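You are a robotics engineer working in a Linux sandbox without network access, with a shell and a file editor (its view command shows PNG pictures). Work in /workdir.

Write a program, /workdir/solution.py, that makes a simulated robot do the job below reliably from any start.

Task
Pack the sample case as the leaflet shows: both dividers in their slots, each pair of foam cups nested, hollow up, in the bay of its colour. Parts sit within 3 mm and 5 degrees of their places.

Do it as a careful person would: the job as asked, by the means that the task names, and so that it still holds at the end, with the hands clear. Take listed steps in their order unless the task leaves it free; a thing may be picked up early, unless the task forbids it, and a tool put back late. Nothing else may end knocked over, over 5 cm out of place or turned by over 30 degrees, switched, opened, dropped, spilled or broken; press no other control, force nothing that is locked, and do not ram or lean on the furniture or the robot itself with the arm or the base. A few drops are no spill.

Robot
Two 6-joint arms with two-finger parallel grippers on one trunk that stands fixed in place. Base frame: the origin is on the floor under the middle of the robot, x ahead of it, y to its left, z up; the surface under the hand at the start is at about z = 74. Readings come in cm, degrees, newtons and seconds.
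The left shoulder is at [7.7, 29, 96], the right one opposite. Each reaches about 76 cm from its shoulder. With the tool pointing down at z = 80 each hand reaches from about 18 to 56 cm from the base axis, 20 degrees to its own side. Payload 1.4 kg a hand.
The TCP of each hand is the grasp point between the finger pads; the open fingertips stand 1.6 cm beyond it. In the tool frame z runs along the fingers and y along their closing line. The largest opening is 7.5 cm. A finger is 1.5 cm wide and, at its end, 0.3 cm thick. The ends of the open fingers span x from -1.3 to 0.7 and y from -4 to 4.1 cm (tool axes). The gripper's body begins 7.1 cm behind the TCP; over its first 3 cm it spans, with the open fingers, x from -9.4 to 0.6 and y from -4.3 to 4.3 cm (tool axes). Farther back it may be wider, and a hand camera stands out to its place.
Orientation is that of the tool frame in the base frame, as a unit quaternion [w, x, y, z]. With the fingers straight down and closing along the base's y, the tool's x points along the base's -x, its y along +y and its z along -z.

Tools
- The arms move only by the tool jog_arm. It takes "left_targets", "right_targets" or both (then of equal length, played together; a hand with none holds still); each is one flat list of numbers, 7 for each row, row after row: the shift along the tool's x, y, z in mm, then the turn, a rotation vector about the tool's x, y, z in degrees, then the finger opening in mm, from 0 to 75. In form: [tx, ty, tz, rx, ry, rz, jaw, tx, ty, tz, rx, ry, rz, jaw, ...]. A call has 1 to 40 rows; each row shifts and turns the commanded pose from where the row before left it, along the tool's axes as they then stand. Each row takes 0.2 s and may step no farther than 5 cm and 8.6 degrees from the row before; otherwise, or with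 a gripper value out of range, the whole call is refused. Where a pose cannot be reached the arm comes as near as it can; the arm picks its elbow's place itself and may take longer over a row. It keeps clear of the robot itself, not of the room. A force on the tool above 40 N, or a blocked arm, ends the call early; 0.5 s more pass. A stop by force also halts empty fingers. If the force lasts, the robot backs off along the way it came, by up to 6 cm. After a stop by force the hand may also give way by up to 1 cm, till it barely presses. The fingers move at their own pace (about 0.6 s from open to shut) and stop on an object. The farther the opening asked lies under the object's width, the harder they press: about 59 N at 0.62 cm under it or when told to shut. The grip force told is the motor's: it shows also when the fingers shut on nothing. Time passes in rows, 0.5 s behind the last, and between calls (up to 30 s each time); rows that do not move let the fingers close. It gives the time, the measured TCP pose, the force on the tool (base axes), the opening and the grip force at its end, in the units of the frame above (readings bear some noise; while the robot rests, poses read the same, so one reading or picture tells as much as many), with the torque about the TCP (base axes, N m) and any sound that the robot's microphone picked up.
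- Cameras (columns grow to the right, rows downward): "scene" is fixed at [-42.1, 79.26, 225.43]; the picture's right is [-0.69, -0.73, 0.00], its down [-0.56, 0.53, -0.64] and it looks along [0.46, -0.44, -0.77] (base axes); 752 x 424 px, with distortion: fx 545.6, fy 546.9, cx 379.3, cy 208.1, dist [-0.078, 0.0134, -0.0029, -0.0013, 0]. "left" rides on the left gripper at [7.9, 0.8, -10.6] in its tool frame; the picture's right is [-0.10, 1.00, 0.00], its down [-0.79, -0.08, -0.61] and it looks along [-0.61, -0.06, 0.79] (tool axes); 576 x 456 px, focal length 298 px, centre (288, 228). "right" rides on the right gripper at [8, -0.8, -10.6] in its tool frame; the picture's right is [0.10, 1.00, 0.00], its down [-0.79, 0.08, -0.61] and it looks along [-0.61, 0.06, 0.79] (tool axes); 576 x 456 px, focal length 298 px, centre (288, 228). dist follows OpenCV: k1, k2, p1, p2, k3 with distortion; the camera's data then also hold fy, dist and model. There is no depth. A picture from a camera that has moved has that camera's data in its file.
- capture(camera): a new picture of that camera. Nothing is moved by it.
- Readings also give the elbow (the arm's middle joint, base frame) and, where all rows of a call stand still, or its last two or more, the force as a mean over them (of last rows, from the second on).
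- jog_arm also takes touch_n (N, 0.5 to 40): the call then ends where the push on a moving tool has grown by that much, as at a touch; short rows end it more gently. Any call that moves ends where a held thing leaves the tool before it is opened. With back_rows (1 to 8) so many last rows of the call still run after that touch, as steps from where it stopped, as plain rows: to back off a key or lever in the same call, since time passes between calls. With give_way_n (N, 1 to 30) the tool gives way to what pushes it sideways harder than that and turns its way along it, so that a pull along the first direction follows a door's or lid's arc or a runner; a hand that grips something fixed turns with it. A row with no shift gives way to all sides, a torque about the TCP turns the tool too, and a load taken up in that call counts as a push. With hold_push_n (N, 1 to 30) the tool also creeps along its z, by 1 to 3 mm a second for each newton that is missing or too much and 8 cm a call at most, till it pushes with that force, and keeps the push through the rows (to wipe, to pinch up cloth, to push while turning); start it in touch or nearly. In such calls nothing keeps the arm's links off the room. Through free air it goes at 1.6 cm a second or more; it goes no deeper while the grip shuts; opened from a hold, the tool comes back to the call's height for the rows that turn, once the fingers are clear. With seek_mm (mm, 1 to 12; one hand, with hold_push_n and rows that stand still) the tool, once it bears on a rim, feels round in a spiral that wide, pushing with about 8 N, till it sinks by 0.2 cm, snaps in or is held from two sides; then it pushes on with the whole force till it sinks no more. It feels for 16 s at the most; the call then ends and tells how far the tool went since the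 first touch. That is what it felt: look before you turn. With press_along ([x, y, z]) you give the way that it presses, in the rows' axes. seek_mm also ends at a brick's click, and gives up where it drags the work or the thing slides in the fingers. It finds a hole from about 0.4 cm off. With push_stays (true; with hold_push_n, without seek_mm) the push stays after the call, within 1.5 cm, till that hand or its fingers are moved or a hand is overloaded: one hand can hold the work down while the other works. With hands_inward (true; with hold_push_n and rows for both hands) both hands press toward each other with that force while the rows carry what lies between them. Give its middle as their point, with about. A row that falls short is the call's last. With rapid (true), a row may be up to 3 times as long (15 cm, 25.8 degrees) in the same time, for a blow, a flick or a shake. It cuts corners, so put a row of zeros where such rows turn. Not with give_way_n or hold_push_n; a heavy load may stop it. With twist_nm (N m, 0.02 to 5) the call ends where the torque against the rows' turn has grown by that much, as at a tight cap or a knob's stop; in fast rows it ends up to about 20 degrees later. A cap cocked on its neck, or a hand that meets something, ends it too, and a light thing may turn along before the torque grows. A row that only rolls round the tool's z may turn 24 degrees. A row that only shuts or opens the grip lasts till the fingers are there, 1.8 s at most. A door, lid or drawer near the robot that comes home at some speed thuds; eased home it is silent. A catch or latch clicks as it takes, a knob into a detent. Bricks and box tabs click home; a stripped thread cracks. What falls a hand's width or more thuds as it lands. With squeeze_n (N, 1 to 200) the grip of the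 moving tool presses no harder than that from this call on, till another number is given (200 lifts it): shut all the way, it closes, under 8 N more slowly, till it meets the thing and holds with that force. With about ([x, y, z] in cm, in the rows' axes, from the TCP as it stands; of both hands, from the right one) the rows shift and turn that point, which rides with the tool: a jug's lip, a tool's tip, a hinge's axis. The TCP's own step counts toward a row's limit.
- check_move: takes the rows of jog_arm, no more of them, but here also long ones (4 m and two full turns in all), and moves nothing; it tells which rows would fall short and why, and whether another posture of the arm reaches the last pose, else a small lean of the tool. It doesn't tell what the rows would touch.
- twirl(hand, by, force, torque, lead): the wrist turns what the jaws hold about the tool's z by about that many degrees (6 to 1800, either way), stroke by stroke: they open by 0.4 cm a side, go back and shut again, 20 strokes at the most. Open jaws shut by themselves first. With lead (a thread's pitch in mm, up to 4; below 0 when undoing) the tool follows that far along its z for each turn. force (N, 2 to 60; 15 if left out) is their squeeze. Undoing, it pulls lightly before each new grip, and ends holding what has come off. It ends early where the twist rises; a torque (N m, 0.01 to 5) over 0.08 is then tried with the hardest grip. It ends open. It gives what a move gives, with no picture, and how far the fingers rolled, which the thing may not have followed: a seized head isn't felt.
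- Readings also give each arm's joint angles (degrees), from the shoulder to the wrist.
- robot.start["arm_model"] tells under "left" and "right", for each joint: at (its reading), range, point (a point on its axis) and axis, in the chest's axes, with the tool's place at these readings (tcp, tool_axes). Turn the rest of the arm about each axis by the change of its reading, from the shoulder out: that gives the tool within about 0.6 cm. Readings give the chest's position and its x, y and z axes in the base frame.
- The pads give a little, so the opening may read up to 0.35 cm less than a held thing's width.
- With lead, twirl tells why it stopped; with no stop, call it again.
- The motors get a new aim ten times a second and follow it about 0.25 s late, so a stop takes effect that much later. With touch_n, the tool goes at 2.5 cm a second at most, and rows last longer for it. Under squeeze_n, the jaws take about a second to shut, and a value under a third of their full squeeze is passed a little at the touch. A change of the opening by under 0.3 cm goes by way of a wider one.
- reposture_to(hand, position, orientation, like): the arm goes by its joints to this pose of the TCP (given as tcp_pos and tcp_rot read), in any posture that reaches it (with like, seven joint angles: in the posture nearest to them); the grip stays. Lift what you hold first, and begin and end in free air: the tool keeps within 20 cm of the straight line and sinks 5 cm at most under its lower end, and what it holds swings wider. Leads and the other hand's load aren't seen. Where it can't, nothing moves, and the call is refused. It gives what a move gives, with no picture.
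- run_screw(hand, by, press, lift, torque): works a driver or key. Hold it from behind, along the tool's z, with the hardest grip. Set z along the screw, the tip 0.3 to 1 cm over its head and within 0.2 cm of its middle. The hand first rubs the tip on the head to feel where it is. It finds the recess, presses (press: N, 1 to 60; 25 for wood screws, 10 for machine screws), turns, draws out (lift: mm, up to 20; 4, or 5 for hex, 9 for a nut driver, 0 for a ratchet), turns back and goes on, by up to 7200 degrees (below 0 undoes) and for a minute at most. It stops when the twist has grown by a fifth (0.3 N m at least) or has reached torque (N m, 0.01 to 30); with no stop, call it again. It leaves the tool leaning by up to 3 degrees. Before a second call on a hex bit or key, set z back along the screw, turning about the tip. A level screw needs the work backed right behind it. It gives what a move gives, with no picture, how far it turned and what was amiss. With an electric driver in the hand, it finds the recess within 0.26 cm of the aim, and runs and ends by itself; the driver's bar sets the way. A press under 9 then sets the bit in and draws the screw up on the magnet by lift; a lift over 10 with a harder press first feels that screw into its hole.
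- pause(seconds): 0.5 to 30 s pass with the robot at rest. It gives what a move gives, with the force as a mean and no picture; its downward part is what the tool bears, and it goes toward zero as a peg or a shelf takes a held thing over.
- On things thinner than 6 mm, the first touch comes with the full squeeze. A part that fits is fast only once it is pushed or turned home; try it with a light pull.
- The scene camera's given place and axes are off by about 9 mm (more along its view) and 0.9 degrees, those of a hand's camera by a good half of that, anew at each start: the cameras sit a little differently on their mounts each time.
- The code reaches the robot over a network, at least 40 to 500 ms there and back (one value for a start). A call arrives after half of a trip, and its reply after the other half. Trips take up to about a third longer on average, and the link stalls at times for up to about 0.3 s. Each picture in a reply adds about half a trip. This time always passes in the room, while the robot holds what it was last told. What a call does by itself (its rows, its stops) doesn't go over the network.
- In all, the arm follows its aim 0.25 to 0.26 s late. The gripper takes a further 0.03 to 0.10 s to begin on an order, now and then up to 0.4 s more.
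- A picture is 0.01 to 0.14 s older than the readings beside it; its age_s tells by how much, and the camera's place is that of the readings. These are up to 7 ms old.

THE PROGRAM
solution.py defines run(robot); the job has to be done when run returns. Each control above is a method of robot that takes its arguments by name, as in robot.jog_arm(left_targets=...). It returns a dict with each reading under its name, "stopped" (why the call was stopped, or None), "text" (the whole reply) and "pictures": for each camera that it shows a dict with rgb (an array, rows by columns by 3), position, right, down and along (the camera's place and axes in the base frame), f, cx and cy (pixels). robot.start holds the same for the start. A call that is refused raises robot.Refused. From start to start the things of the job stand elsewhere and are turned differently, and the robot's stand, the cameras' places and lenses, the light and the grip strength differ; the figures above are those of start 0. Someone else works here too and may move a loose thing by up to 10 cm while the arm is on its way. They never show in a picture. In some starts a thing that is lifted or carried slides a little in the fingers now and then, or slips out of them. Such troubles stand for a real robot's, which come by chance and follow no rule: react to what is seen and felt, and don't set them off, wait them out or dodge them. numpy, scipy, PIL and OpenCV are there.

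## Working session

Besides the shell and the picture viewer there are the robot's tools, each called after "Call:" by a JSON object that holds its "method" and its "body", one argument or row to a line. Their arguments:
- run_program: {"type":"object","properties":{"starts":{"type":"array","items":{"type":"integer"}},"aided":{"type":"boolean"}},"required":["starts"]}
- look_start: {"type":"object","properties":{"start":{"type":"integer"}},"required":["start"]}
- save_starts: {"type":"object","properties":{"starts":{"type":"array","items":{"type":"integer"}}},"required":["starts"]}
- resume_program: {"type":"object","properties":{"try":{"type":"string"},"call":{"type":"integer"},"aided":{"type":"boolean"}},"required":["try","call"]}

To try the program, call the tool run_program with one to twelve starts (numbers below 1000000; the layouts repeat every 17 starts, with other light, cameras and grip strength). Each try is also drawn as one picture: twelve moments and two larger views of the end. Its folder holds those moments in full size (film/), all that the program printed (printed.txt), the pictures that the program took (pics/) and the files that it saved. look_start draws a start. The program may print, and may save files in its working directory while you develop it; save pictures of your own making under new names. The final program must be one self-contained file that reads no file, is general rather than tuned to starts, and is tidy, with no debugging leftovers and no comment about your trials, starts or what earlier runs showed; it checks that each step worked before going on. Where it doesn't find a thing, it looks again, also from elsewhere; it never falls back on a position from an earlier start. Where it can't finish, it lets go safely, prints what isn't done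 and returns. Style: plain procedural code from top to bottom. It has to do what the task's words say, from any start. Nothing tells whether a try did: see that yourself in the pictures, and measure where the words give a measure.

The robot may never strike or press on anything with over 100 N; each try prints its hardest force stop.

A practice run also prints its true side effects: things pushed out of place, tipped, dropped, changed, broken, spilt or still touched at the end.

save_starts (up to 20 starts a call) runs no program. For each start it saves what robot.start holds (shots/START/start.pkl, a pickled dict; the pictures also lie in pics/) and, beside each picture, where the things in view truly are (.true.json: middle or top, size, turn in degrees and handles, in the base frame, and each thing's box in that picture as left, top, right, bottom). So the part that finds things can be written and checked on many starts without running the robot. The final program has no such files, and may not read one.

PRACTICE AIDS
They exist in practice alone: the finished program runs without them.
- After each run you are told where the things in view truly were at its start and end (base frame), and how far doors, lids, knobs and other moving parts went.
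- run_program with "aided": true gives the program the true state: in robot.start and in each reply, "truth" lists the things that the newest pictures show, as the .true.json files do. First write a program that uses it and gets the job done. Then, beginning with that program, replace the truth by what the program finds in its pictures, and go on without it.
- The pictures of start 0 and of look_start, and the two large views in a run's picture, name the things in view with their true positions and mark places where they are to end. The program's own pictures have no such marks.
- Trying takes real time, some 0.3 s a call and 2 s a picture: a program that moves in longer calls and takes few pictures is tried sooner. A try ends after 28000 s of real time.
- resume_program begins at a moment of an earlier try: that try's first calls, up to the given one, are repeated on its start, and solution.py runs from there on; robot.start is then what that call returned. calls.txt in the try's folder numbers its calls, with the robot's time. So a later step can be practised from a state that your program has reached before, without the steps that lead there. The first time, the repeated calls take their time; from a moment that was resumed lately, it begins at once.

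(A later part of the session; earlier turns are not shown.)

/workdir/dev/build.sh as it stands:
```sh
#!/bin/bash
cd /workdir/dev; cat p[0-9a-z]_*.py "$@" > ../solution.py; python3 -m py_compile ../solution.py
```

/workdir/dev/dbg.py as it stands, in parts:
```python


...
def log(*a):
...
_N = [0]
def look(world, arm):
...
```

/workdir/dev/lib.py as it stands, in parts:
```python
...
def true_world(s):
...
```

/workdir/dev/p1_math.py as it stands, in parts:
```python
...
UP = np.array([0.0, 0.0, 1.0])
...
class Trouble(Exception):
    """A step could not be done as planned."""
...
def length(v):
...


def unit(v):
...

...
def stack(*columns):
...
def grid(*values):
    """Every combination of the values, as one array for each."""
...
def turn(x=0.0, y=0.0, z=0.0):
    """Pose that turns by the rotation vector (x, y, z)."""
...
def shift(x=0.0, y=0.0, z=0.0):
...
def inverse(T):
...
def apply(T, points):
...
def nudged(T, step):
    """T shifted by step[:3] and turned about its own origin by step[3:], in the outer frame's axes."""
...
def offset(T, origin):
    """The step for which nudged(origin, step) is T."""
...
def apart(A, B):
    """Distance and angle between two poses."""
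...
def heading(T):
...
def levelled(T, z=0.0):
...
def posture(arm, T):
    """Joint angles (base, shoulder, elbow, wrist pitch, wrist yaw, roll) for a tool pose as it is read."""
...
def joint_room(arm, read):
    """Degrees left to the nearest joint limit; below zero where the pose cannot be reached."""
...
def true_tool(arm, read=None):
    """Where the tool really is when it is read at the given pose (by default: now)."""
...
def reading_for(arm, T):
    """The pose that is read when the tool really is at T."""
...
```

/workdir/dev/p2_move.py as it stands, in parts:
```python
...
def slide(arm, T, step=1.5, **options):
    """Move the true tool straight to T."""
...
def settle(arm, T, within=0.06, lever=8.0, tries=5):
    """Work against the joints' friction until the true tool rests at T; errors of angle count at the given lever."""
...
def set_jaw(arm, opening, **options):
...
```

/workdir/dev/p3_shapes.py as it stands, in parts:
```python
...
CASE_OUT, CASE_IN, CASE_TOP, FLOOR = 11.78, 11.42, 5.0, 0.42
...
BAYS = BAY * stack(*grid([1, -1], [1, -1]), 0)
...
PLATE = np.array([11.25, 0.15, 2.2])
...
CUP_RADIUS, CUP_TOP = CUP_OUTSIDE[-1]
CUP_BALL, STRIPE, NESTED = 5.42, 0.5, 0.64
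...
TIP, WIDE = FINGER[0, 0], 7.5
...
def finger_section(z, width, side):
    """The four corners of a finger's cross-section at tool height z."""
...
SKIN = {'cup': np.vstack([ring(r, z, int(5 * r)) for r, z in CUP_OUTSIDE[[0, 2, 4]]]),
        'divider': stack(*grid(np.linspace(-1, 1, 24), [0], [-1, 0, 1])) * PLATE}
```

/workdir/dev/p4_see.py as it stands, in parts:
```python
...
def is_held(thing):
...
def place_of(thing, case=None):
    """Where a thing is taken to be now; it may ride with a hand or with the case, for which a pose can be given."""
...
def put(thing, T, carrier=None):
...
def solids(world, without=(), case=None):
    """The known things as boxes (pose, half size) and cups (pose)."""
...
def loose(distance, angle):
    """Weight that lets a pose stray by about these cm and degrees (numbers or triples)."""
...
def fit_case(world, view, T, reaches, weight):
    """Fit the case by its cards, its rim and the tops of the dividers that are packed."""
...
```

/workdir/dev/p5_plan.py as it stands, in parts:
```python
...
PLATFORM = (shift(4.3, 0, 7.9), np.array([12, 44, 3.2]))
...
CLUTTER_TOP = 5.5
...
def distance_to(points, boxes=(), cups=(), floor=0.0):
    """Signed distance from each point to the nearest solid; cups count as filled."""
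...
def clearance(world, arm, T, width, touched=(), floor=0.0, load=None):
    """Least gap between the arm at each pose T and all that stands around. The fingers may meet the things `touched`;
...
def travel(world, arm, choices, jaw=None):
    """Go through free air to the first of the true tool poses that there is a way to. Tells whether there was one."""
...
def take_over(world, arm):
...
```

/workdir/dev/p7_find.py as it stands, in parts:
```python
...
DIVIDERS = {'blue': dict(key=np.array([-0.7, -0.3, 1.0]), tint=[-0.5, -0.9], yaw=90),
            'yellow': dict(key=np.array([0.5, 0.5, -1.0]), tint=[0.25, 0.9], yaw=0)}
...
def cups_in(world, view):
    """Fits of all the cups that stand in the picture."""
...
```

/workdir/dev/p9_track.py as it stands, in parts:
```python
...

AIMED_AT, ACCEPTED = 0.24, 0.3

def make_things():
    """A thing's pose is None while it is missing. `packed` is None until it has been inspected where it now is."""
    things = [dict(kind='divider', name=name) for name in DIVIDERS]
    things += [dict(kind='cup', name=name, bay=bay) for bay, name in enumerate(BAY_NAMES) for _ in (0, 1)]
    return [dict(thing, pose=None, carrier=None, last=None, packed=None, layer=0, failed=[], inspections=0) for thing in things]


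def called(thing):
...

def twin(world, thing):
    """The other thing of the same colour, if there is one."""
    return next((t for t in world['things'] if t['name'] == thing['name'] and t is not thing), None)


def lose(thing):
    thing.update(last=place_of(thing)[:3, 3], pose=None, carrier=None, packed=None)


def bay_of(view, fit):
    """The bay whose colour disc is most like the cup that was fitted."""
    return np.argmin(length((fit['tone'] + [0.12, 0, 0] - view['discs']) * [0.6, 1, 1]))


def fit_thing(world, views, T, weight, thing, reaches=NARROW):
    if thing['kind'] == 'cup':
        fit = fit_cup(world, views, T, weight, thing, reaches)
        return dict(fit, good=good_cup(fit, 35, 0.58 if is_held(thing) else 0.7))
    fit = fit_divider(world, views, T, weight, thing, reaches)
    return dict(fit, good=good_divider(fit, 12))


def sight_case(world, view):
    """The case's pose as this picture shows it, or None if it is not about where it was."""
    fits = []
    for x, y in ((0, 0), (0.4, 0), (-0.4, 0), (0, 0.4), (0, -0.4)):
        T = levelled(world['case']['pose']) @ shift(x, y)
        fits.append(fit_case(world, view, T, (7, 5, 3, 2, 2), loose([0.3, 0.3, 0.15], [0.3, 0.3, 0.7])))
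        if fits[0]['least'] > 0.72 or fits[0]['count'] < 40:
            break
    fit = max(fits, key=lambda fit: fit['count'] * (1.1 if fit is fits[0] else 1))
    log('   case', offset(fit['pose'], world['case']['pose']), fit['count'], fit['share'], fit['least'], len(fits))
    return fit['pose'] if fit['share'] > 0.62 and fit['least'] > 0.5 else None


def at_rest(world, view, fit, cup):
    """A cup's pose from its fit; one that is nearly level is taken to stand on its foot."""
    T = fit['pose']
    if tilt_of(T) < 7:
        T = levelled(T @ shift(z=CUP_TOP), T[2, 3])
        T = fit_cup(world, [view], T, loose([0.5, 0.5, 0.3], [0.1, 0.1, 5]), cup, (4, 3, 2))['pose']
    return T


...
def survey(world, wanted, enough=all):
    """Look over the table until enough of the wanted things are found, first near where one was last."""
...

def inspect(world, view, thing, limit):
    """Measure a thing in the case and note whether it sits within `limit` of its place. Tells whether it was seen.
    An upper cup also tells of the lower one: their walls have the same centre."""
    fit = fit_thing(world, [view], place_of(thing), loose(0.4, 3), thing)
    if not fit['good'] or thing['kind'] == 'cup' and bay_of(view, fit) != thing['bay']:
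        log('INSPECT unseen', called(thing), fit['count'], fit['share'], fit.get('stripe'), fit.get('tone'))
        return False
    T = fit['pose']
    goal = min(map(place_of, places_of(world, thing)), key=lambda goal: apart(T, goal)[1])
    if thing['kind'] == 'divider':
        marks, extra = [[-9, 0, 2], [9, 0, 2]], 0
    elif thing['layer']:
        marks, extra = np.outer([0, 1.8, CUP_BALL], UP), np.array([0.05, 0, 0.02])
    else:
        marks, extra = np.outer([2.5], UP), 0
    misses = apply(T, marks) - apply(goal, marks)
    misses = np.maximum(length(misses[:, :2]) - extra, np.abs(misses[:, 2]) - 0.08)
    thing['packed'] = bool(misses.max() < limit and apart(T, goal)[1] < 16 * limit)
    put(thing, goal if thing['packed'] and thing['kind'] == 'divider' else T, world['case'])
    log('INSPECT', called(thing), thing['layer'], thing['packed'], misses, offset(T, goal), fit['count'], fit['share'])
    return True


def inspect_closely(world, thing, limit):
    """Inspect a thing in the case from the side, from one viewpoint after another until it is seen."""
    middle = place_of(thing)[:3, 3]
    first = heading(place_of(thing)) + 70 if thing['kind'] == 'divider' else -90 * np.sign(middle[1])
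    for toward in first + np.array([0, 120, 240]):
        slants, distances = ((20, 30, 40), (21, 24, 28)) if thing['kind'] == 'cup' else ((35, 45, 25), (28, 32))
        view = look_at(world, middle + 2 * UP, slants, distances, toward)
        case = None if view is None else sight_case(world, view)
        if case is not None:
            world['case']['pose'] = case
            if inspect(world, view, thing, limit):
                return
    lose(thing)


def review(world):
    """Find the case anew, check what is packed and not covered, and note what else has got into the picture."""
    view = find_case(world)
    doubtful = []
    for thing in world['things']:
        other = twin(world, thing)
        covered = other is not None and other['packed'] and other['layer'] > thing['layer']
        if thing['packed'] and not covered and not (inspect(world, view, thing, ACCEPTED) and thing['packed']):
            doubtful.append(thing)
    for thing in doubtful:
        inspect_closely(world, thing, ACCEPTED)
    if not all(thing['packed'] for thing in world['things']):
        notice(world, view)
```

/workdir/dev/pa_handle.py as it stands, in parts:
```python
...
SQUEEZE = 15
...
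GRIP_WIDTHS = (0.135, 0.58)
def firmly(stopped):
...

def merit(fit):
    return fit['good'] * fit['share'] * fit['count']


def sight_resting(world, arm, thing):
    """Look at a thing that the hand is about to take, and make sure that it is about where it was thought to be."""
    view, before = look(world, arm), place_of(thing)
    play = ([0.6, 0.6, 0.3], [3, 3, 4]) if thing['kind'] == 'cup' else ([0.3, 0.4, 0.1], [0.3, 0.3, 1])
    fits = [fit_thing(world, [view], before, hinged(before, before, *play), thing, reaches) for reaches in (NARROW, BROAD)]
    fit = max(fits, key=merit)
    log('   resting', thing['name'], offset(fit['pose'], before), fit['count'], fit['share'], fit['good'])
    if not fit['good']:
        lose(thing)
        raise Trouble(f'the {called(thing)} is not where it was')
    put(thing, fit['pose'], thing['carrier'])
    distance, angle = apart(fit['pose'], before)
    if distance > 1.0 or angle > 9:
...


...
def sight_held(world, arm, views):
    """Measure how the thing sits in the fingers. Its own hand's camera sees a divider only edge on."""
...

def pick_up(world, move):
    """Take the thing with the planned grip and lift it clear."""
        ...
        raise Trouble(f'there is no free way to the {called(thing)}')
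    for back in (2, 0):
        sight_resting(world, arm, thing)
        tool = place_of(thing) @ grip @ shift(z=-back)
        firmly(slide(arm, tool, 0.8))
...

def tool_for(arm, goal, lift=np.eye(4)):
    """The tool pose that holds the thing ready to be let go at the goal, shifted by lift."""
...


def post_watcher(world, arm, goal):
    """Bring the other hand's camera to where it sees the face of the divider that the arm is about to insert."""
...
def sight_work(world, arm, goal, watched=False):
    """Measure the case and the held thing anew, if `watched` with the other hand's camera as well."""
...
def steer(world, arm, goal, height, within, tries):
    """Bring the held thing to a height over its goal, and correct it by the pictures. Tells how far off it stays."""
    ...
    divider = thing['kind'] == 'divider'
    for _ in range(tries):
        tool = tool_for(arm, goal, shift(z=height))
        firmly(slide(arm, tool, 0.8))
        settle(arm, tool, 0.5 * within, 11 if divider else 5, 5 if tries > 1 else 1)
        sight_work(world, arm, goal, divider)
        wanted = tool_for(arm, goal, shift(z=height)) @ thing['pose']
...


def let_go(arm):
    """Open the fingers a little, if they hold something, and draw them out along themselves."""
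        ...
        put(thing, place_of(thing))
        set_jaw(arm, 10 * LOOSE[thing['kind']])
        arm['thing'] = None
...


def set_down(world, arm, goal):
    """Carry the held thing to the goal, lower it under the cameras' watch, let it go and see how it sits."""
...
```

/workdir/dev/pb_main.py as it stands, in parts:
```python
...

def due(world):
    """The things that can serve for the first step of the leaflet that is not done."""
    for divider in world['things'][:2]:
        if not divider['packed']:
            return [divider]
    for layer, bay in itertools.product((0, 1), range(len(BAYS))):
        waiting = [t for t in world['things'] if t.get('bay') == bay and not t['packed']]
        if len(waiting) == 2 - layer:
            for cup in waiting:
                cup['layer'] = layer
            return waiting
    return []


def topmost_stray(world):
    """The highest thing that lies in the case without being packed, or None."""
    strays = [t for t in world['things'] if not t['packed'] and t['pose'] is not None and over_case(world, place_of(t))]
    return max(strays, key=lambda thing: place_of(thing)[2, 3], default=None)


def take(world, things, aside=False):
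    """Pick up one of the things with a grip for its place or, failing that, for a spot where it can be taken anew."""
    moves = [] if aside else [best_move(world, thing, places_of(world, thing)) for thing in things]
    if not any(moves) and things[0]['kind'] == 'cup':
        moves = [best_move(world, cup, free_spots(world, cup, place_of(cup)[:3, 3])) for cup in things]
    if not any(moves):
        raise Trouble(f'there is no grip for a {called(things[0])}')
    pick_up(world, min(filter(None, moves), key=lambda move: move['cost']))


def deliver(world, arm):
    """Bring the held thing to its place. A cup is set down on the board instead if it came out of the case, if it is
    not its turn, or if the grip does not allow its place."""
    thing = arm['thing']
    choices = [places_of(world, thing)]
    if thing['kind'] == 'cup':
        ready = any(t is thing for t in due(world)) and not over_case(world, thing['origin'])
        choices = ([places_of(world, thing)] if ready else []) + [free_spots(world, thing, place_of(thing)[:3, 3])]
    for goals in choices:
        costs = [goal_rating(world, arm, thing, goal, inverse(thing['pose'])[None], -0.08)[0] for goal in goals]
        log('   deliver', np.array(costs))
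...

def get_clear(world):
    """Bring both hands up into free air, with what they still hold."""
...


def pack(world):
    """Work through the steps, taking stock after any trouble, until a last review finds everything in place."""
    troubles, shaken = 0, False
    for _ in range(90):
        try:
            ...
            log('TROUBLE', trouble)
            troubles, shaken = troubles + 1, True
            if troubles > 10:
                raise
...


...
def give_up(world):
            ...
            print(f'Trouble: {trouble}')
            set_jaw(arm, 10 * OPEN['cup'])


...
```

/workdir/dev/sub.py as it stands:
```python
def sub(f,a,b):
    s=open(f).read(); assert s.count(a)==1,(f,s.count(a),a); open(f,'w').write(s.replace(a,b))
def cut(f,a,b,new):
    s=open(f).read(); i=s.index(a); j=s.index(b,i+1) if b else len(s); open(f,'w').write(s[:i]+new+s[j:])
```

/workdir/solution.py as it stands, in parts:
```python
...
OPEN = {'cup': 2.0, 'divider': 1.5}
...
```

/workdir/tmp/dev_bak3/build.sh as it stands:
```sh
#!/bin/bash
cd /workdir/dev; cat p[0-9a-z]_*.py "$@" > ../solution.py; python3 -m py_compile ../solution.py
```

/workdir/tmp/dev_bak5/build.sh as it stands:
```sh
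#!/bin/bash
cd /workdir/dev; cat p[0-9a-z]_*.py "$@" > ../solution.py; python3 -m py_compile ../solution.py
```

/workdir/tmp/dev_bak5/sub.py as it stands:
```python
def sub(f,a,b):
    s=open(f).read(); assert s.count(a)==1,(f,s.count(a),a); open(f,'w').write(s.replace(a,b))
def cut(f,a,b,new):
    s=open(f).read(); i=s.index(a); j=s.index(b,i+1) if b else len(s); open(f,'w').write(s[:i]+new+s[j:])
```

```bash
cd /workdir/dev; cat > p8_grip.py <<'E'


# ---------------------------------------------------------------- choosing grips

LEAN = 33.0
# How far the fingers open to take a thing and the least gap to other things that goes with it, from roomy to tight.
OPENINGS = {'cup': ((2.0, 0.25), (0.85, -0.03), (0.85, -0.2)),
            'divider': ((1.5, 0.25), (1.1, 0.2), (1.1, 0.0), (0.9, -0.2), (0.9, -0.4))}
LOOSE, SHUT, SECOND_WALL = 0.85, 0.5, 0.3
HEADROOM = {'cup': 0.9, 'divider': 4.0}


def cup_grips(depth, thicker):
    """Tool poses in a cup's frame that pinch its rim to the given depth, twice (as taken and as held), and their costs."""
    azimuth, flip, twist = grid(np.arange(0, 360, 3), [0, 180], [0, 10, 20])
    wall = turn(z=azimuth) @ shift(0, 4.97, 3.62) @ turn(x=180 - LEAN) @ shift(y=-thicker / 2) @ turn(z=flip)
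    grips = wall @ shift(z=depth - twist / 105) @ turn(y=-twist) @ shift(-0.08, 0, -TIP)
    return grips, grips, twist / (100 * depth ** 2)


def divider_grips():
    """Tool poses in a standing divider's frame, the poses once it hangs free between the pads, and their costs."""
    along, flip, pitch, lean, way = grid([-6, -4.5, -3, -1.5, 1.5, 3, 4.5, 6], [0, 180], [-20, -10, 0, 10, 20],
                                         [0, 8, 14, 17, 20, 23, 26], [-1, 1])
    top = shift(along, 0, PLATE[2] - np.interp(lean, [0, 20], [1.0, 0.45]))
    hand = turn(z=flip) @ turn(y=180 - pitch) @ shift(0.3, 0, -0.8)
    holds = top @ hand
    end_unseen = inverse(holds)[:, 0, 3] > 0
    return top @ turn(x=way * lean) @ hand, holds, np.abs(np.abs(along) - 3) / 12 + np.abs(pitch) / 40 + lean / 3 + end_unseen


def eased(thing, T, tools):
    """Where the tools go once they have shut on the thing at T. One that leans against a divider rights itself, and
    tips the divider toward it as far as the clips allow, so that nothing jams."""
    if thing['kind'] == 'cup':
        return tools
    local = inverse(T) @ tools @ shift(z=0.8)
    lean = np.degrees(np.arctan(local[..., 2, 1] / local[..., 1, 1]))
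    tipped = np.clip(lean, -8, 8)
    return T @ nudged(local, stack(0, -tipped / 16, 0, -np.clip(lean - tipped, -10, 10), 0, 0)) @ shift(z=-0.8)


def backed(T, height=CLUTTER_TOP + 1.2):
    """The tool drawn back along its fingers until their tips stand at the given height."""
    tip = T[..., 2, 3] + TIP * T[..., 2, 2]
    return T @ shift(z=-np.maximum(height - tip, 2) / np.maximum(-T[..., 2, 2], 0.4))


def way_up(world, thing, T):
    """Three shifts that take a thing from T up into free air, out from the platform's edge if it stands near that."""
    skin = apply(T, SKIN[thing['kind']])
    first, margin = (0.4, 1.2) if thing['kind'] == 'cup' else (1.7, 4.5)
    away = max(0, apply(world['platform'] @ PLATFORM[0], PLATFORM[1])[0] + margin - skin[:, 0].min())
    rise = max(CLUTTER_TOP + HEADROOM[thing['kind']] - skin[:, 2].min(), 2 * first)
    return shift([0, away, away], 0, [first, 1.4 * first, rise])


def release_tools(thing, goal, holds):
    """Tool poses for letting go at the goal. A cup for the floor is tipped a little, which keeps the fingers off the
    bay's walls. One that goes into another stays high enough for the outer finger to clear the lower one's rim."""
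    if thing['kind'] == 'divider':
        return shift(z=0.05) @ place_of(goal) @ holds
    tips = apply(holds, finger_section(TIP, 0, 1)[[0, 2]])
    if goal['layer']:
        depth = (stack(CUP_RADIUS - length(tips[..., :2]), CUP_TOP - tips[..., 2]) @ [0.545, 0.839]).max(-1)
        return shift(z=np.clip((depth + 0.2) / 0.839 - NESTED, 0.15, 0.7)) @ place_of(goal) @ holds
    outward = unit(tips.mean(-2) * [1, 1, 0])
    return shift(z=0.18) @ place_of(goal) @ shift(z=1) @ turn(2 * outward[..., 1], -2 * outward[..., 0]) @ shift(z=-1) @ holds


def nested_with(world, thing, T):
    """The other cups that stand under or over the thing at T: their walls have about the same centre."""
    centre = apply(T, CUP_BALL * UP)
    return [t for t in world['things'] if t['kind'] == thing['kind'] == 'cup' and t is not thing and t['pose'] is not None
            and length(apply(place_of(t), CUP_BALL * UP) - centre) < 3.5]


def rating(world, arm, thing, T, tools, width, enough):
    """Cost of taking or leaving the thing at T with each of the tool poses: infinite without reach or room there, on
    the way that the open fingers take, and on the way with the thing."""
    touched = [thing] + nested_with(world, thing, T)
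    empty = np.stack([tools, tools @ shift(z=-1), backed(tools)], axis=1)
    laden = np.concatenate([[np.eye(4)], way_up(world, thing, T)]) @ eased(thing, T, tools)[:, None]
    room = joint_room(arm, reading_for(arm, np.concatenate([empty, laden], axis=1))).min(1)
    gap = np.full(len(tools), -1.0)
    some = room > 3 + 8 * min(enough, 0)
    if some.any():
        gap[some] = clearance(world, arm, tools[some], width, touched)
        some &= gap > enough
    if some.any():
        gap[some] = np.minimum(clearance(world, arm, empty[some], width, touched).min(1),
                               clearance(world, arm, laden[some], SHUT, touched).min(1))
    cost = np.maximum(0, 1 - room / 18) ** 2 * 3 + np.maximum(0, 1 - gap / (0.4 + 3 * max(enough, 0))) * 2
    return np.where(gap > enough, cost, np.inf)


def goal_rating(world, arm, thing, goal, holds, width, enough):
    return rating(world, arm, thing, place_of(goal), release_tools(thing, goal, holds), width, enough)


def held_rating(world, arm, goal, enough):
    return goal_rating(world, arm, arm['thing'], goal, inverse(arm['thing']['pose'])[None], arm['loose'], enough)[0]


def best_move(world, thing, goals, opening, pair=False):
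    """The cheapest way to take a thing, or a nested pair by both its walls, to one of the goals; or None.
    Grips that have failed before cost extra, and so do those close to the rim of a cup that is to stay."""
    start, (width, enough), thicker = place_of(thing), opening, SECOND_WALL * pair
    staying = [] if pair else nested_with(world, thing, start)
    depth = 1.0 if pair else 0.38 if staying else 0.48 if any(goal['layer'] for goal in goals) else 0.62
    grips, holds, base = cup_grips(depth, thicker) if thing['kind'] == 'cup' else divider_grips()
    for failed in thing['failed']:
        distance, angle = apart(grips, failed)
        base = base + 2 * ((distance < 2) & (angle < 30))
    for cup in staying:
        above = apply(inverse(place_of(cup)) @ start @ grips, finger_section(TIP, 0, 1))[..., 2].min(-1) - CUP_TOP
        base = base + 6 * np.clip(0.4 - above, 0, 1)
    best = dict(cost=np.inf, thing=thing, width=width + thicker, loose=LOOSE + thicker)
    for arm in world['arms']:
        taking = base + rating(world, arm, thing, start, start @ grips, best['width'], enough)
        some = np.flatnonzero(np.isfinite(taking))
        for goal in goals if len(some) else ():
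            cost = taking[some] + goal_rating(world, arm, thing, goal, holds[some], best['loose'], 0.0)
            if cost.min() < best['cost']:
                k = some[cost.argmin()]
                best.update(cost=cost.min(), arm=arm, grip=grips[k], hold=holds[k])
    return best if np.isfinite(best['cost']) else None


def over_case(world, T):
    return np.abs(apply(inverse(world['case']['pose']), T[:3, 3])[:2]).max() < CASE_OUT


def twin(world, thing):
    """The other thing of the same colour, if there is one."""
    return next((t for t in world['things'] if t['name'] == thing['name'] and t is not thing), None)


def covered(world, thing):
    T = place_of(thing)
    return any(not is_held(cup) and place_of(cup)[2, 3] > T[2, 3] for cup in nested_with(world, thing, T))


def places_of(world, thing, follow=0.7):
    """Where the thing belongs in the case; either end may point either way. A cup whose twin is packed belongs in
    that, and follows it by a share of its miss."""
    other = twin(world, thing)
    layer = int(other is not None and bool(other['packed']))
    if thing['kind'] == 'divider':
        place = shift(z=FLOOR + PLATE[2]) @ turn(z=DIVIDERS[thing['name']]['yaw'])
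    else:
        middle = BAYS[thing['bay'], :2]
        if layer:
            middle = middle + follow * (apply(other['pose'], 2.5 * UP)[:2] - middle)
        place = shift(*middle, FLOOR + NESTED * layer) @ turn(z=90)
    return [dict(pose=place @ turn(z=yaw), carrier=world['case'], layer=layer) for yaw in (0, 180)]


def nearest_place(world, thing):
    return min(places_of(world, thing, 0), key=lambda goal: apart(place_of(thing), place_of(goal))[1])


def free_spots(world, thing):
    """Goals on the board where a cup can wait, the roomiest ones close to where it is."""
    spots = apply(world['home'], stack(*grid(np.arange(-14, 7, 2), np.arange(-38, 39, 2)), 0))
    boxes, cups = solids(world, [thing])
    room = distance_to(spots + 3.5 * UP, boxes + [(world['platform'] @ shift(z=-3) @ PLATFORM[0], PLATFORM[1])], cups, -20)
    inside = np.abs(apply(inverse(world['case']['pose']), spots)[:, :2]).max(1) < CASE_OUT
    clips = np.abs(apply(inverse(world['home']), spots)[:, 1]) < 15
    cost = length((spots - place_of(thing)[:3, 3])[:, :2]) / 10 - np.minimum(room, 9)
    cost[inside | clips | (room < 6) | (thing['kind'] != 'cup')] = np.inf
    goals = []
    for _ in range(3):
        if np.isfinite(cost).any():
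            spot = spots[cost.argmin()]
            goals += [dict(pose=shift(*spot[:2]) @ turn(z=yaw), carrier=None, layer=0) for yaw in range(0, 360, 45)]
            cost[length(spots - spot) < 12] = np.inf
    return goals
E
cat > /tmp/ed.py <<'E'
from sub import *
f='p9_track.py'
sub(f,'AIMED_AT, ACCEPTED = 0.24, 0.3','AIMED_AT, ACCEPTED = 0.19, 0.3')
sub(f,"packed=None, layer=0, failed=[], inspections=0)","packed=None, failed=[], retries=0)")
cut(f,'def twin(','def lose(','')
sub(f,"""pose=None, carrier=None, packed=None)


def bay_of""","""pose=None, carrier=None, packed=None)


def mistrust(world, thing):
    \"\"\"Have a thing looked for again before it is next touched.\"\"\"
    if thing['carrier'] is world['case']:
        thing['packed'] = None
    else:
        lose(thing)


def bay_of""")
cut(f,"    fits = []\n    for x, y in ((0, 0), (0.4, 0)","def at_rest","""    fits = []
    for x, y, wide in ((0, 0, ()), (0, 0, (20, 14, 10)), (0.4, 0, ()), (-0.4, 0, ()), (0, 0.4, ()), (0, -0.4, ())):
        T = levelled(world['case']['pose']) @ shift(x, y)
        fits.append(fit_case(world, view, T, wide + (7, 5, 3, 2, 2), loose([0.3, 0.3, 0.2], [0.4, 0.4, 0.7])))
        if fits[-1]['least'] > 0.72:
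            break
    fit = max(fits, key=lambda fit: fit['count'] * (1.1 if fit is fits[0] else 1))
    log('   case', offset(fit['pose'], world['case']['pose']), fit['count'], fit['share'], fit['least'], len(fits))
    return fit['pose'] if fit['share'] > 0.6 and fit['least'] > 0.45 else None


""")
cut(f,'def inspect(','def inspect_closely','''def measure(world, view, thing):
    """The pose of a thing that the picture shows near where it was thought to be, or None."""
    before = place_of(thing)
    fits = [fit_thing(world, [view], before, loose(0.4, 3), thing)]
    if thing['kind'] == 'cup':
        if fits[0]['good'] * fits[0]['share'] < 0.8:
            fits += [fit_thing(world, [view], fit['pose'], loose(0.4, 3), thing) for fit in cups_in(world, view)
                     if length(fit['pose'][:3, 3] - before[:3, 3]) < 5.5]
        fits = [fit for fit in fits if fit['good'] and bay_of(view, fit) == thing['bay']]
    fit = max(fits, key=merit, default=None)
    log('   measured', called(thing), [(f['count'], round(f['share'], 2)) for f in fits])
    return fit['pose'] if fit and fit['good'] else None


def sort_stack(world, cup):
    """A cup in the case shows by its height whether its twin stands under it, and by its wall's centre, where."""
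    other, (x, y, z) = twin(world, cup), apply(cup['pose'], CUP_BALL * UP)
    under = any(t is other for t in nested_with(world, cup, place_of(cup))) and not is_held(other)
    if z > FLOOR + CUP_BALL + NESTED / 2 and (under or other['pose'] is None):
        yaw = heading(inverse(world['case']['pose']) @ place_of(other if under else cup))
        other.update(carrier=world['case'], pose=shift(x, y, FLOOR) @ turn(z=yaw))
    elif under:
        lose(other)


def inspect(world, view, thing, limit=None):
    """Measure a thing in the case and note whether it sits within `limit` of its place; by default that is tight at
    first and wider with each retry. Tells whether the thing was seen."""
    limit = min(AIMED_AT + 0.02 * thing['retries'], ACCEPTED - 0.02) if limit is None else limit
    T = measure(world, view, thing)
    if T is None:
        log('INSPECT unseen', called(thing))
        return False
    put(thing, T, world['case'])
    if thing['kind'] == 'cup':
        sort_stack(world, thing)
    place = nearest_place(world, thing)
    goal = place_of(place)
    if thing['kind'] == 'divider':
        marks, extra = [[-9, 0, 2], [9, 0, 2]], 0.05
    elif place['layer']:
        marks, extra = np.outer([0, 1.8, CUP_BALL], UP), np.array([0.06, 0, 0])
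    else:
        marks, extra = np.outer([2.5], UP), 0
    misses = apply(T, marks) - apply(goal, marks)
    misses = np.maximum(length(misses[:, :2]) - extra, np.abs(misses[:, 2]) - 0.1)
    thing['packed'] = bool(misses.max() < limit and apart(T, goal)[1] < 2.4 + 8 * limit)
    if thing['packed'] and thing['kind'] == 'divider':
        thing['pose'] = place['pose']
    log('INSPECT', called(thing), place['layer'], thing['packed'], misses, offset(T, goal))
    return True


''')
sub(f,'def inspect_closely(world, thing, limit):','def inspect_closely(world, thing, limit=None):')
cut(f,"    doubtful = []\n","    for thing in doubtful:","""    exposed = [thing for thing in world['things'] if thing['packed'] and not covered(world, thing)]
    doubtful = [thing for thing in exposed if not (inspect(world, view, thing, ACCEPTED) and thing['packed'])]
""")
sub(f,"def fit_thing(","def merit(fit):\n    return fit['good'] * fit['share'] * fit['count']\n\n\ndef fit_thing(")

f='pa_handle.py'
cut(f,'def merit(','def sight_resting','')
sub(f,"""    if not fit['good']:
        lose(thing)
        raise Trouble(f'the {called(thing)} is not where it was')""","""    if not fit['good']:
        mistrust(world, thing)
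        raise Trouble(f'the {called(thing)} is not where it was')""")
cut(f,'def pick_up(','def tool_for(','''def grasp(world, move):
    """Shut the fingers on the thing with the planned grip. Gives the tool's pose there."""
    arm, thing, grip = move['arm'], move['thing'], move['grip']
    log('move', called(thing), arm['hand'], move['cost'], move['width'])
    thing['failed'].append(grip)
    take_over(world, arm)
    if not travel(world, arm, backed(place_of(thing) @ grip), jaw=10 * move['width']):
        raise Trouble(f'there is no free way to the {called(thing)}')
    for back in (2, 0.6, 0):
        if back != 0 or thing['kind'] == 'cup':
            sight_resting(world, arm, thing)
        tool = place_of(thing) @ grip @ shift(z=-back)
        firmly(slide(arm, tool, 0.8))
        settle(arm, tool, 0.12 if back else 0.05, 3)
    if apart(true_tool(arm), tool)[0] > 0.25:
        raise Trouble(f'the fingers do not get to the {called(thing)}')
    start = place_of(thing)
    set_jaw(arm, 0, squeeze_n=SQUEEZE)
    log('   at grip', offset(true_tool(arm), tool), arm['width'])
    if apart(eased(thing, start, tool), tool)[0] > 0.1:
        tool = eased(thing, start, tool)
        firmly(slide(arm, tool, 0.6))
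        settle(arm, tool, 0.1, 3, 2)
        log('   eased', offset(true_tool(arm), tool), arm['width'])
    if not GRIP_WIDTHS[0] < arm['width'] < GRIP_WIDTHS[1] + move['loose'] - LOOSE:
        set_jaw(arm, 10 * move['width'])
        mistrust(world, thing)
        raise Trouble(f'the fingers did not shut on the {called(thing)} as they should')
    thing.update(carrier=arm, pose=inverse(move['hold']), packed=None, origin=start)
    arm.update(thing=thing, loose=move['loose'])
    return tool


def pick_up(world, move):
    """Take the thing and lift it clear."""
    arm, thing = move['arm'], move['thing']
    for cup in nested_with(world, thing, place_of(thing)):
        cup['packed'] = None
    tool = grasp(world, move)
    for lift in way_up(world, thing, thing['origin']):
        firmly(slide(arm, lift @ tool, 1.0))
    jog(arm, rest=2)
    sight_held(world, arm, [look(world, arm)])
    thing['failed'].pop()


''')
sub(f,"""    for _ in range(tries):
        tool = tool_for(arm, goal, shift(z=height))
""","""    for _ in range(tries):
        if not np.isfinite(held_rating(world, arm, goal, -0.2)):
            raise Trouble(f'the {called(thing)} has turned too far in the fingers')
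        tool = tool_for(arm, goal, shift(z=height))
""")
sub(f,"set_jaw(arm, 10 * LOOSE[thing['kind']])","set_jaw(arm, 10 * arm['loose'])\n        spy(arm)")
cut(f,'def set_down(',None,'''def release(world, arm, goal):
    """Let the held thing go at the goal, and see how a cup sits there."""
    thing = arm['thing']
    let_go(arm)
    thing.update(pose=goal['pose'], carrier=goal['carrier'])
    if goal['carrier'] is not None and thing['kind'] == 'cup':
        view = look(world, arm)
        case = sight_case(world, view)
        if case is not None:
            world['case']['pose'] = case
            if inspect(world, view, thing) and not thing['packed']:
                thing['packed'] = None


def lower_cup(world, arm, goal):
    for height, within, tries in ((0.7, 0.2, 2), (0, 0.1, 5)):
        within = within if goal['carrier'] else 0.3
        if steer(world, arm, goal, height, within, tries) > 3 * within:
            raise Trouble(f"the {called(arm['thing'])} does not get down to its place")
    log('   release', offset(true_tool(arm), tool_for(arm, goal)), 'lift', (tool_for(arm, goal) @ arm['thing']['pose'])[2, 3] - place_of(goal)[2, 3], 'gap', clearance(world, arm, true_tool(arm), arm['loose'], [t for t in world['things'] if t['name'] == arm['thing']['name']]), 'az', unit((true_tool(arm) - place_of(goal))[:2, 3]))


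def set_down(world, arm, goal):
    """Carry the held thing to the goal, lower it under the cameras' watch and let it go."""
    thing = arm['thing']
    high = way_up(world, thing, place_of(goal))[-1]
    take_over(world, arm)
    if not travel(world, arm, tool_for(arm, goal, high)):
        raise Trouble(f'there is no free way for the {called(thing)}')
    sight_work(world, arm, goal)
    if thing['kind'] == 'divider':
        post_watcher(world, arm, goal)
        sight_work(world, arm, goal, True)
        for height, within, tries in ((4.85, 0.1, 6), (3.8, 0.25, 1), (1.8, 0.3, 1), (0, 0.2, 2)):
            if steer(world, arm, goal, height, within, tries) > 2 * within:
                raise Trouble(f'the {called(thing)} does not go into its slots')
    else:
        steer(world, arm, goal, high[2, 3] - 1, 0.4, 2)
        lower_cup(world, arm, goal)
    release(world, arm, goal)


def reseat(world, move, goal):
    """Shift a cup, or a nested pair, to the goal without taking it out of its bay."""
    arm = move['arm']
    tool = grasp(world, move)
    try:
        firmly(slide(arm, shift(z=0.5) @ tool, 0.5))
        sight_work(world, arm, goal)
        lower_cup(world, arm, goal)
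        release(world, arm, goal)
    finally:
        let_go(arm)
''')

f='pb_main.py'
cut(f,'def due(','def get_clear(','''def due(world):
    """The things that can serve for the first step of the leaflet that is not done."""
    for divider in world['things'][:2]:
        if not divider['packed']:
            return [divider]
    for count, bay in itertools.product((2, 1), range(len(BAYS))):
        waiting = [t for t in world['things'] if t.get('bay') == bay and not t['packed']]
        if len(waiting) == count:
            return waiting
    return []


def topmost_stray(world):
    """The highest thing that lies in the case without being packed, or None."""
    strays = [t for t in world['things']
              if not t['packed'] and t['pose'] is not None and not is_held(t) and over_case(world, place_of(t))]
    return max(strays, key=lambda thing: place_of(thing)[2, 3], default=None)


def take(world, things):
    """Pick up one of the things with a grip for its place or, failing that, for a spot where it can be taken anew."""
    for opening, goals in itertools.product(OPENINGS[things[0]['kind']], (places_of, free_spots)):
        moves = [best_move(world, thing, goals(world, thing), opening) for thing in things]
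        if any(moves):
            pick_up(world, min(filter(None, moves), key=lambda move: move['cost']))
            return
    raise Trouble(f'there is no grip for a {called(things[0])}')


def put_right(world, thing):
    """Reseat a cup that stands near its place, or a pair that is well nested. Anything else has to come out."""
    thing['retries'] += 1
    goal, move = nearest_place(world, thing), None
    distance, angle = apart(place_of(thing), place_of(goal))
    if thing['kind'] == 'cup' and distance < 1.2 and thing['retries'] % 4:
        pair = bool(nested_with(world, thing, place_of(thing)))
        if pair and goal['layer'] and angle < 3.7:
            miss = apply(thing['pose'], 3.2 * UP) - BAYS[thing['bay']]
            goal.update(pose=shift(*-miss[:2]) @ thing['pose'], layer=0)
        if pair == (goal['pose'][2, 3] > FLOOR + NESTED / 2) and not goal['layer'] and angle < 15:
            move = best_move(world, thing, [goal], OPENINGS['cup'][1], pair)
    if move:
        reseat(world, move, goal)
    else:
        take(world, [thing])


def deliver(world, arm):
    """Bring the held thing to its place. A cup is set down on the board instead if it is not its turn, if something
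    has to come out of the case first, or if the grip does not allow its place."""
    thing = arm['thing']
    ready = thing['kind'] == 'divider' or topmost_stray(world) is None and any(t is thing for t in due(world))
    for enough, goals in itertools.product((-0.08, -0.18), (places_of(world, thing) * ready, free_spots(world, thing))):
        costs = [held_rating(world, arm, goal, enough) for goal in goals]
        log('   deliver', np.array(costs))
        if np.isfinite(costs).any():
            set_down(world, arm, goals[np.argmin(costs)])
            return
    raise Trouble(f'the {called(thing)} cannot be set down as it is held')


def next_step(world):
    """Do the most pressing thing. Tells whether there was any."""
    holder = next((arm for arm in world['arms'] if arm['thing'] is not None), None)
    stray, wanted = topmost_stray(world), due(world)
    lost = [thing for thing in world['things'] if thing['pose'] is None and thing['last'] is not None]
    found = [thing for thing in wanted if thing['pose'] is not None]
    if stray is not None and stray['packed'] is None:
        inspect_closely(world, stray)
    elif lost:
        survey(world, lost)
        for thing in lost:
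            thing['last'] = None
    elif holder is not None:
        deliver(world, holder)
    elif stray is not None:
        put_right(world, stray)
    elif found:
        take(world, found)
    elif wanted:
        survey(world, wanted, any)
        if all(thing['pose'] is None for thing in wanted):
            raise Trouble(f'a {called(wanted[0])} is not to be seen')
    return bool(wanted)


''')
sub(f,"troubles, shaken = 0, False\n    for _ in range(90):","troubles, shaken = [], False\n    for _ in range(160):")
sub(f,"""            troubles, shaken = troubles + 1, True
            if troubles > 10:""","""            troubles, shaken = troubles + [str(trouble)], True
            if troubles.count(str(trouble)) > 5 or len(troubles) > 25:""")
sub(f,"set_jaw(arm, 10 * OPEN['cup'])","set_jaw(arm, 20 * LOOSE)")
E
PYTHONPATH=. python3 /tmp/ed.py; cat >> dbg.py <<'E'
_JOGS = []
_jog = jog
def jog(arm, path=(), jaw=None, rest=0, **options):
    before = arm['read']
    out = _jog(arm, path, jaw, rest, **options)
    aim = path[-1] if len(path) else before
    _JOGS.append((_N[0], arm['hand'], len(path), rest, posture(arm, before), posture(arm, aim), posture(arm, arm['read']), before, aim, arm['read']))
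    if len(_JOGS) % 50 == 0:
        _pk.dump(_JOGS, open('jogs.pkl', 'wb'))
    return out
def spy(arm):
    reply = arm['robot'].capture(camera=arm['hand'])
    _pk.dump(reply.get('truth'), open('spy%03d.pkl' % _N[0], 'wb'))
E
grep -n "'layer'\]" p*.py | cut -c1-150; grep -n "OPEN\[\|LOOSE\[\|cups_under" p*.py
```

```text
p8_grip.py:64:    if goal['layer']:
p8_grip.py:110:    depth = 1.0 if pair else 0.38 if staying else 0.48 if any(goal['layer'] for goal in goals) else 0.62
p9_track.py:175:    elif place['layer']:
p9_track.py:184:    log('INSPECT', called(thing), place['layer'], thing['packed'], misses, offset(T, goal))
pb_main.py:41:        if pair and goal['layer'] and angle < 3.7:
pb_main.py:44:        if pair == (goal['pose'][2, 3] > FLOOR + NESTED / 2) and not goal['layer'] and angle < 15:
```

```bash
cd /workdir/dev; cat > /tmp/ed.py <<'E'
from sub import *
f='pa_handle.py'
sub(f,"""    for back in (2, 0.6, 0):
        if back != 0 or thing['kind'] == 'cup':
            sight_resting(world, arm, thing)
""","""    for back in (2, 0):
        sight_resting(world, arm, thing)
""")
sub('p8_grip.py',"some = room > 3 + 8 * min(enough, 0)","some = room > (3 if enough > -0.1 else 1.5)")
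cut('pb_main.py',"    goal, move = nearest_place","def deliver(",'''    goal, pair = nearest_place(world, thing), bool(nested_with(world, thing, place_of(thing)))
    distance, angle = apart(place_of(thing), place_of(goal))
    near = distance < 1.2 and angle < (3.7 if pair else 15) and pair == bool(goal['layer'])
    if thing['kind'] == 'cup' and near and thing['retries'] % 4:
        if pair:
            miss = apply(thing['pose'], 3.2 * UP) - BAYS[thing['bay']]
            goal.update(pose=shift(*-miss[:2]) @ thing['pose'], layer=0)
        move = best_move(world, thing, [goal], OPENINGS['cup'][1], pair)
        if move:
            reseat(world, move, goal)
            return
    take(world, [thing])


''')
E
PYTHONPATH=. python3 /tmp/ed.py; cat > t19.py <<'E'
from lib import *
for s in map(int,sys.argv[1:]) if len(sys.argv)>1 else range(17):
    W=true_world(s); out=[]; t0=time.time(); C=W['case']['pose']
    for th in W['things']: th.update(failed=[],packed=None)
    for th in W['things'][:2]:
        m=best_move(W,th,places_of(W,th),OPENINGS['divider'][0])
        out.append('None' if m is None else '%s %.1f'%(m['arm']['hand'][0],m['cost']))
        put(th,place_of(places_of(W,th)[0]))
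    f=lambda m:' --  ' if m is None else '%s%.1f:%d'%(m['arm']['hand'][0],m['cost'],round(np.degrees(np.arcsin(abs(m['grip'][:3,2]@np.cross(UP,unit((m['grip']@shift(.08,0,TIP))[:3,3]*[1,1,0])))))/10))
    for th in W['things'][2:]:
        o=[]; tw=twin(W,th); keep=dict(tw)
        o.append(f(best_move(W,th,places_of(W,th),OPENINGS['cup'][0])))
        g=places_of(W,th)[0]
        tw.update(packed=True,pose=g['pose'],carrier=g['carrier'])
        o.append(f(best_move(W,th,places_of(W,th),OPENINGS['cup'][0])))
        tw.update(keep)
        out.append('/'.join(o))
    for th in W['things'][2:]:
        g=places_of(W,th)[0]; th.update(packed=True,pose=g['pose'],carrier=g['carrier'])
    out.append('\n     ')
    for th in W['things'][3::2]:
        tw=twin(W,th); o=[]; k1,k2=dict(th),dict(tw); g=dict(nearest_place(W,th),layer=0)
        o.append(f(best_move(W,th,places_of(W,th),OPENINGS['cup'][1])))
        for dx,dy in ((.35,.35),(-.35,.35),(.35,-.35),(-.35,-.35)):
            th['pose']=shift(dx,dy)@k1['pose']; tw['pose']=shift(dx,dy)@k2['pose']
            o.append(f(best_move(W,th,[g],OPENINGS['cup'][1],True)))
        th.update(k1); tw.update(k2); out.append('/'.join(o))
    print(s,' | '.join(out),round(time.time()-t0,1),flush=True)
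E
(python3 t19.py 0 1 2 3 > /tmp/a.txt &  python3 t19.py 4 5 6 7 > /tmp/b.txt; wait); cat /tmp/a.txt /tmp/b.txt
```

```text
0 r 0.2 | r 0.2 | r1.1:1/r0.0:0 | r2.2:0/r0.6:0 | r3.2:2/r1.6:0 | l1.1:1/l0.4:1 | r1.1:1/r0.4:1 | r1.1:1/r0.4:1 | l1.2:2/l0.0:0 | r1.4:2/r0.4:0 | 
      | r1.4:0/l1.2:2/l2.8:2/l1.3:2/l3.5:2 | l1.4:0/r1.3:2/r3.5:2/l1.2:2/l2.8:2 | r1.5:0/l1.3:2/r1.2:2/l2.7:2/l1.3:2 | l1.9:0/r2.7:2/r1.3:2/l1.3:2/l1.3:2 76.4
1 r 0.0 | r 0.0 | l1.3:2/l0.0:0 | r1.8:1/r0.3:0 | r1.3:2/r0.0:0 | l1.4:0/l0.0:0 | r1.1:1/r0.0:0 | l1.2:2/l0.3:0 | l1.2:2/l0.0:0 | r1.5:2/r0.9:2 | 
      | r1.4:0/r1.2:2/r2.8:2/l1.3:2/l3.5:2 | l1.4:0/r1.3:2/r3.5:2/l1.2:2/l2.7:2 | r1.5:0/l1.3:2/r1.2:2/l2.7:2/l1.3:2 | r1.8:1/r3.4:1/r1.3:2/r1.3:2/l1.2:2 71.8
2 l 0.0 | l 0.0 | l1.3:2/l0.0:0 | r1.1:1/r0.0:0 | r1.2:2/r0.2:0 | l1.3:2/l0.0:0 | l1.2:2/l0.0:0 | l1.4:1/l0.0:0 | l1.1:1/l0.0:0 | r1.2:2/r0.5:1 | 
      | l1.4:0/l1.2:2/r2.7:2/l1.3:2/l3.5:2 | l1.9:0/r1.3:2/l3.5:2/l1.2:2/l2.8:2 | l1.5:0/l1.3:2/r1.2:2/l3.4:1/l1.3:2 | r1.8:1/r2.7:2/r1.3:2/l1.3:2/l1.2:2 71.4
3 l 0.4 | l 0.2 | l1.3:2/l0.0:0 | l1.1:1/l0.0:0 | r1.3:2/r0.0:0 | l1.9:2/l1.1:1 | r1.4:2/l0.0:0 | l1.2:2/l0.0:0 | l1.2:2/l0.0:0 | r1.3:2/l0.4:0 | 
      | l1.4:0/l1.2:2/l2.8:2/l1.3:2/l3.5:2 | r1.9:0/l1.3:2/r3.5:2/l1.2:2/l2.8:2 | l1.5:0/l1.3:2/l3.3:2/l2.7:2/l2.5:2 | l2.0:1/r2.7:2/l4.0:2/l1.3:2/l1.2:2 73.7
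4 l 0.2 | l 0.2 | l1.3:2/l0.0:0 | l1.1:1/l0.0:0 | r1.2:2/r0.0:0 | l1.5:2/l0.4:0 | r1.2:2/l0.0:0 | l1.4:2/l0.8:1 | l1.1:1/l0.4:1 | r1.7:1/r0.4:1 | 
      | l1.4:0/l1.2:2/r2.7:2/l1.3:2/l3.5:2 | r1.9:0/l1.3:2/r3.5:2/l1.2:2/l2.8:2 | l1.5:0/l1.3:2/r1.3:2/l2.7:2/l1.3:2 | l1.9:0/r2.7:2/r1.3:2/l1.3:2/l1.2:2 69.3
5 l 1.3 | l 8.0 | l1.4:1/l0.0:0 | r1.1:1/r0.0:0 | r1.9:2/r1.0:0 | l2.3:1/l0.4:0 | l1.2:2/l0.9:2 | l1.2:2/l0.0:0 | l1.7:0/l0.0:0 | r1.9:0/r0.4:0 | 
      | l1.4:0/l1.2:2/r2.7:2/l1.3:2/l3.5:2 | l1.4:0/r1.3:2/l3.5:2/l1.2:2/l2.8:2 | r1.4:0/r2.6:2/r1.2:2/l4.0:2/l1.3:2 | r1.5:0/r4.0:2/r1.3:2/l2.6:2/l1.2:2 61.8
6 l 0.1 | l 0.1 | l1.1:1/l0.0:0 | r1.1:1/r0.0:0 | r1.1:1/r0.0:0 | l1.4:1/l0.5:0 | r1.1:1/l0.0:0 | l1.2:2/l0.3:0 | l1.3:2/l0.6:1 | r1.3:2/r0.7:1 | 
      | l1.4:0/l1.2:2/l2.8:2/l1.3:2/l3.5:2 | l1.4:0/r1.3:2/r3.5:2/l1.2:2/l2.8:2 | l1.5:0/l1.3:2/r1.2:2/l2.7:2/l1.3:2 | r1.7:0/l2.7:2/r1.3:2/l1.3:2/l1.2:2 69.3
7 l 0.0 | l 0.0 | l1.1:1/l0.4:0 | r1.1:1/r0.0:0 | r1.1:1/r0.0:0 | l3.3:1/l2.2:0 | r1.1:1/l0.0:0 | l1.2:2/l0.5:1 | l1.1:1/l0.0:0 | l1.5:1/r0.2:0 | 
      | l1.4:0/l1.2:2/r2.7:2/l1.3:2/l3.5:2 | l1.5:0/l1.3:2/l3.5:2/l1.2:2/l2.8:2 | l1.5:0/l1.3:2/r1.2:2/l3.1:1/l1.3:2 | r1.7:0/r2.7:2/r1.3:2/l1.3:2/l1.2:2 64.9
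```

```bash
cd /workdir/dev; ./build.sh dbg.py; python3 -m pyflakes ../solution.py 2>/dev/null | head; wc -l ../solution.py; ls ../runs | tail -3
```

```text
1888 ../solution.py
018_start37
018_start8
018_start9
```

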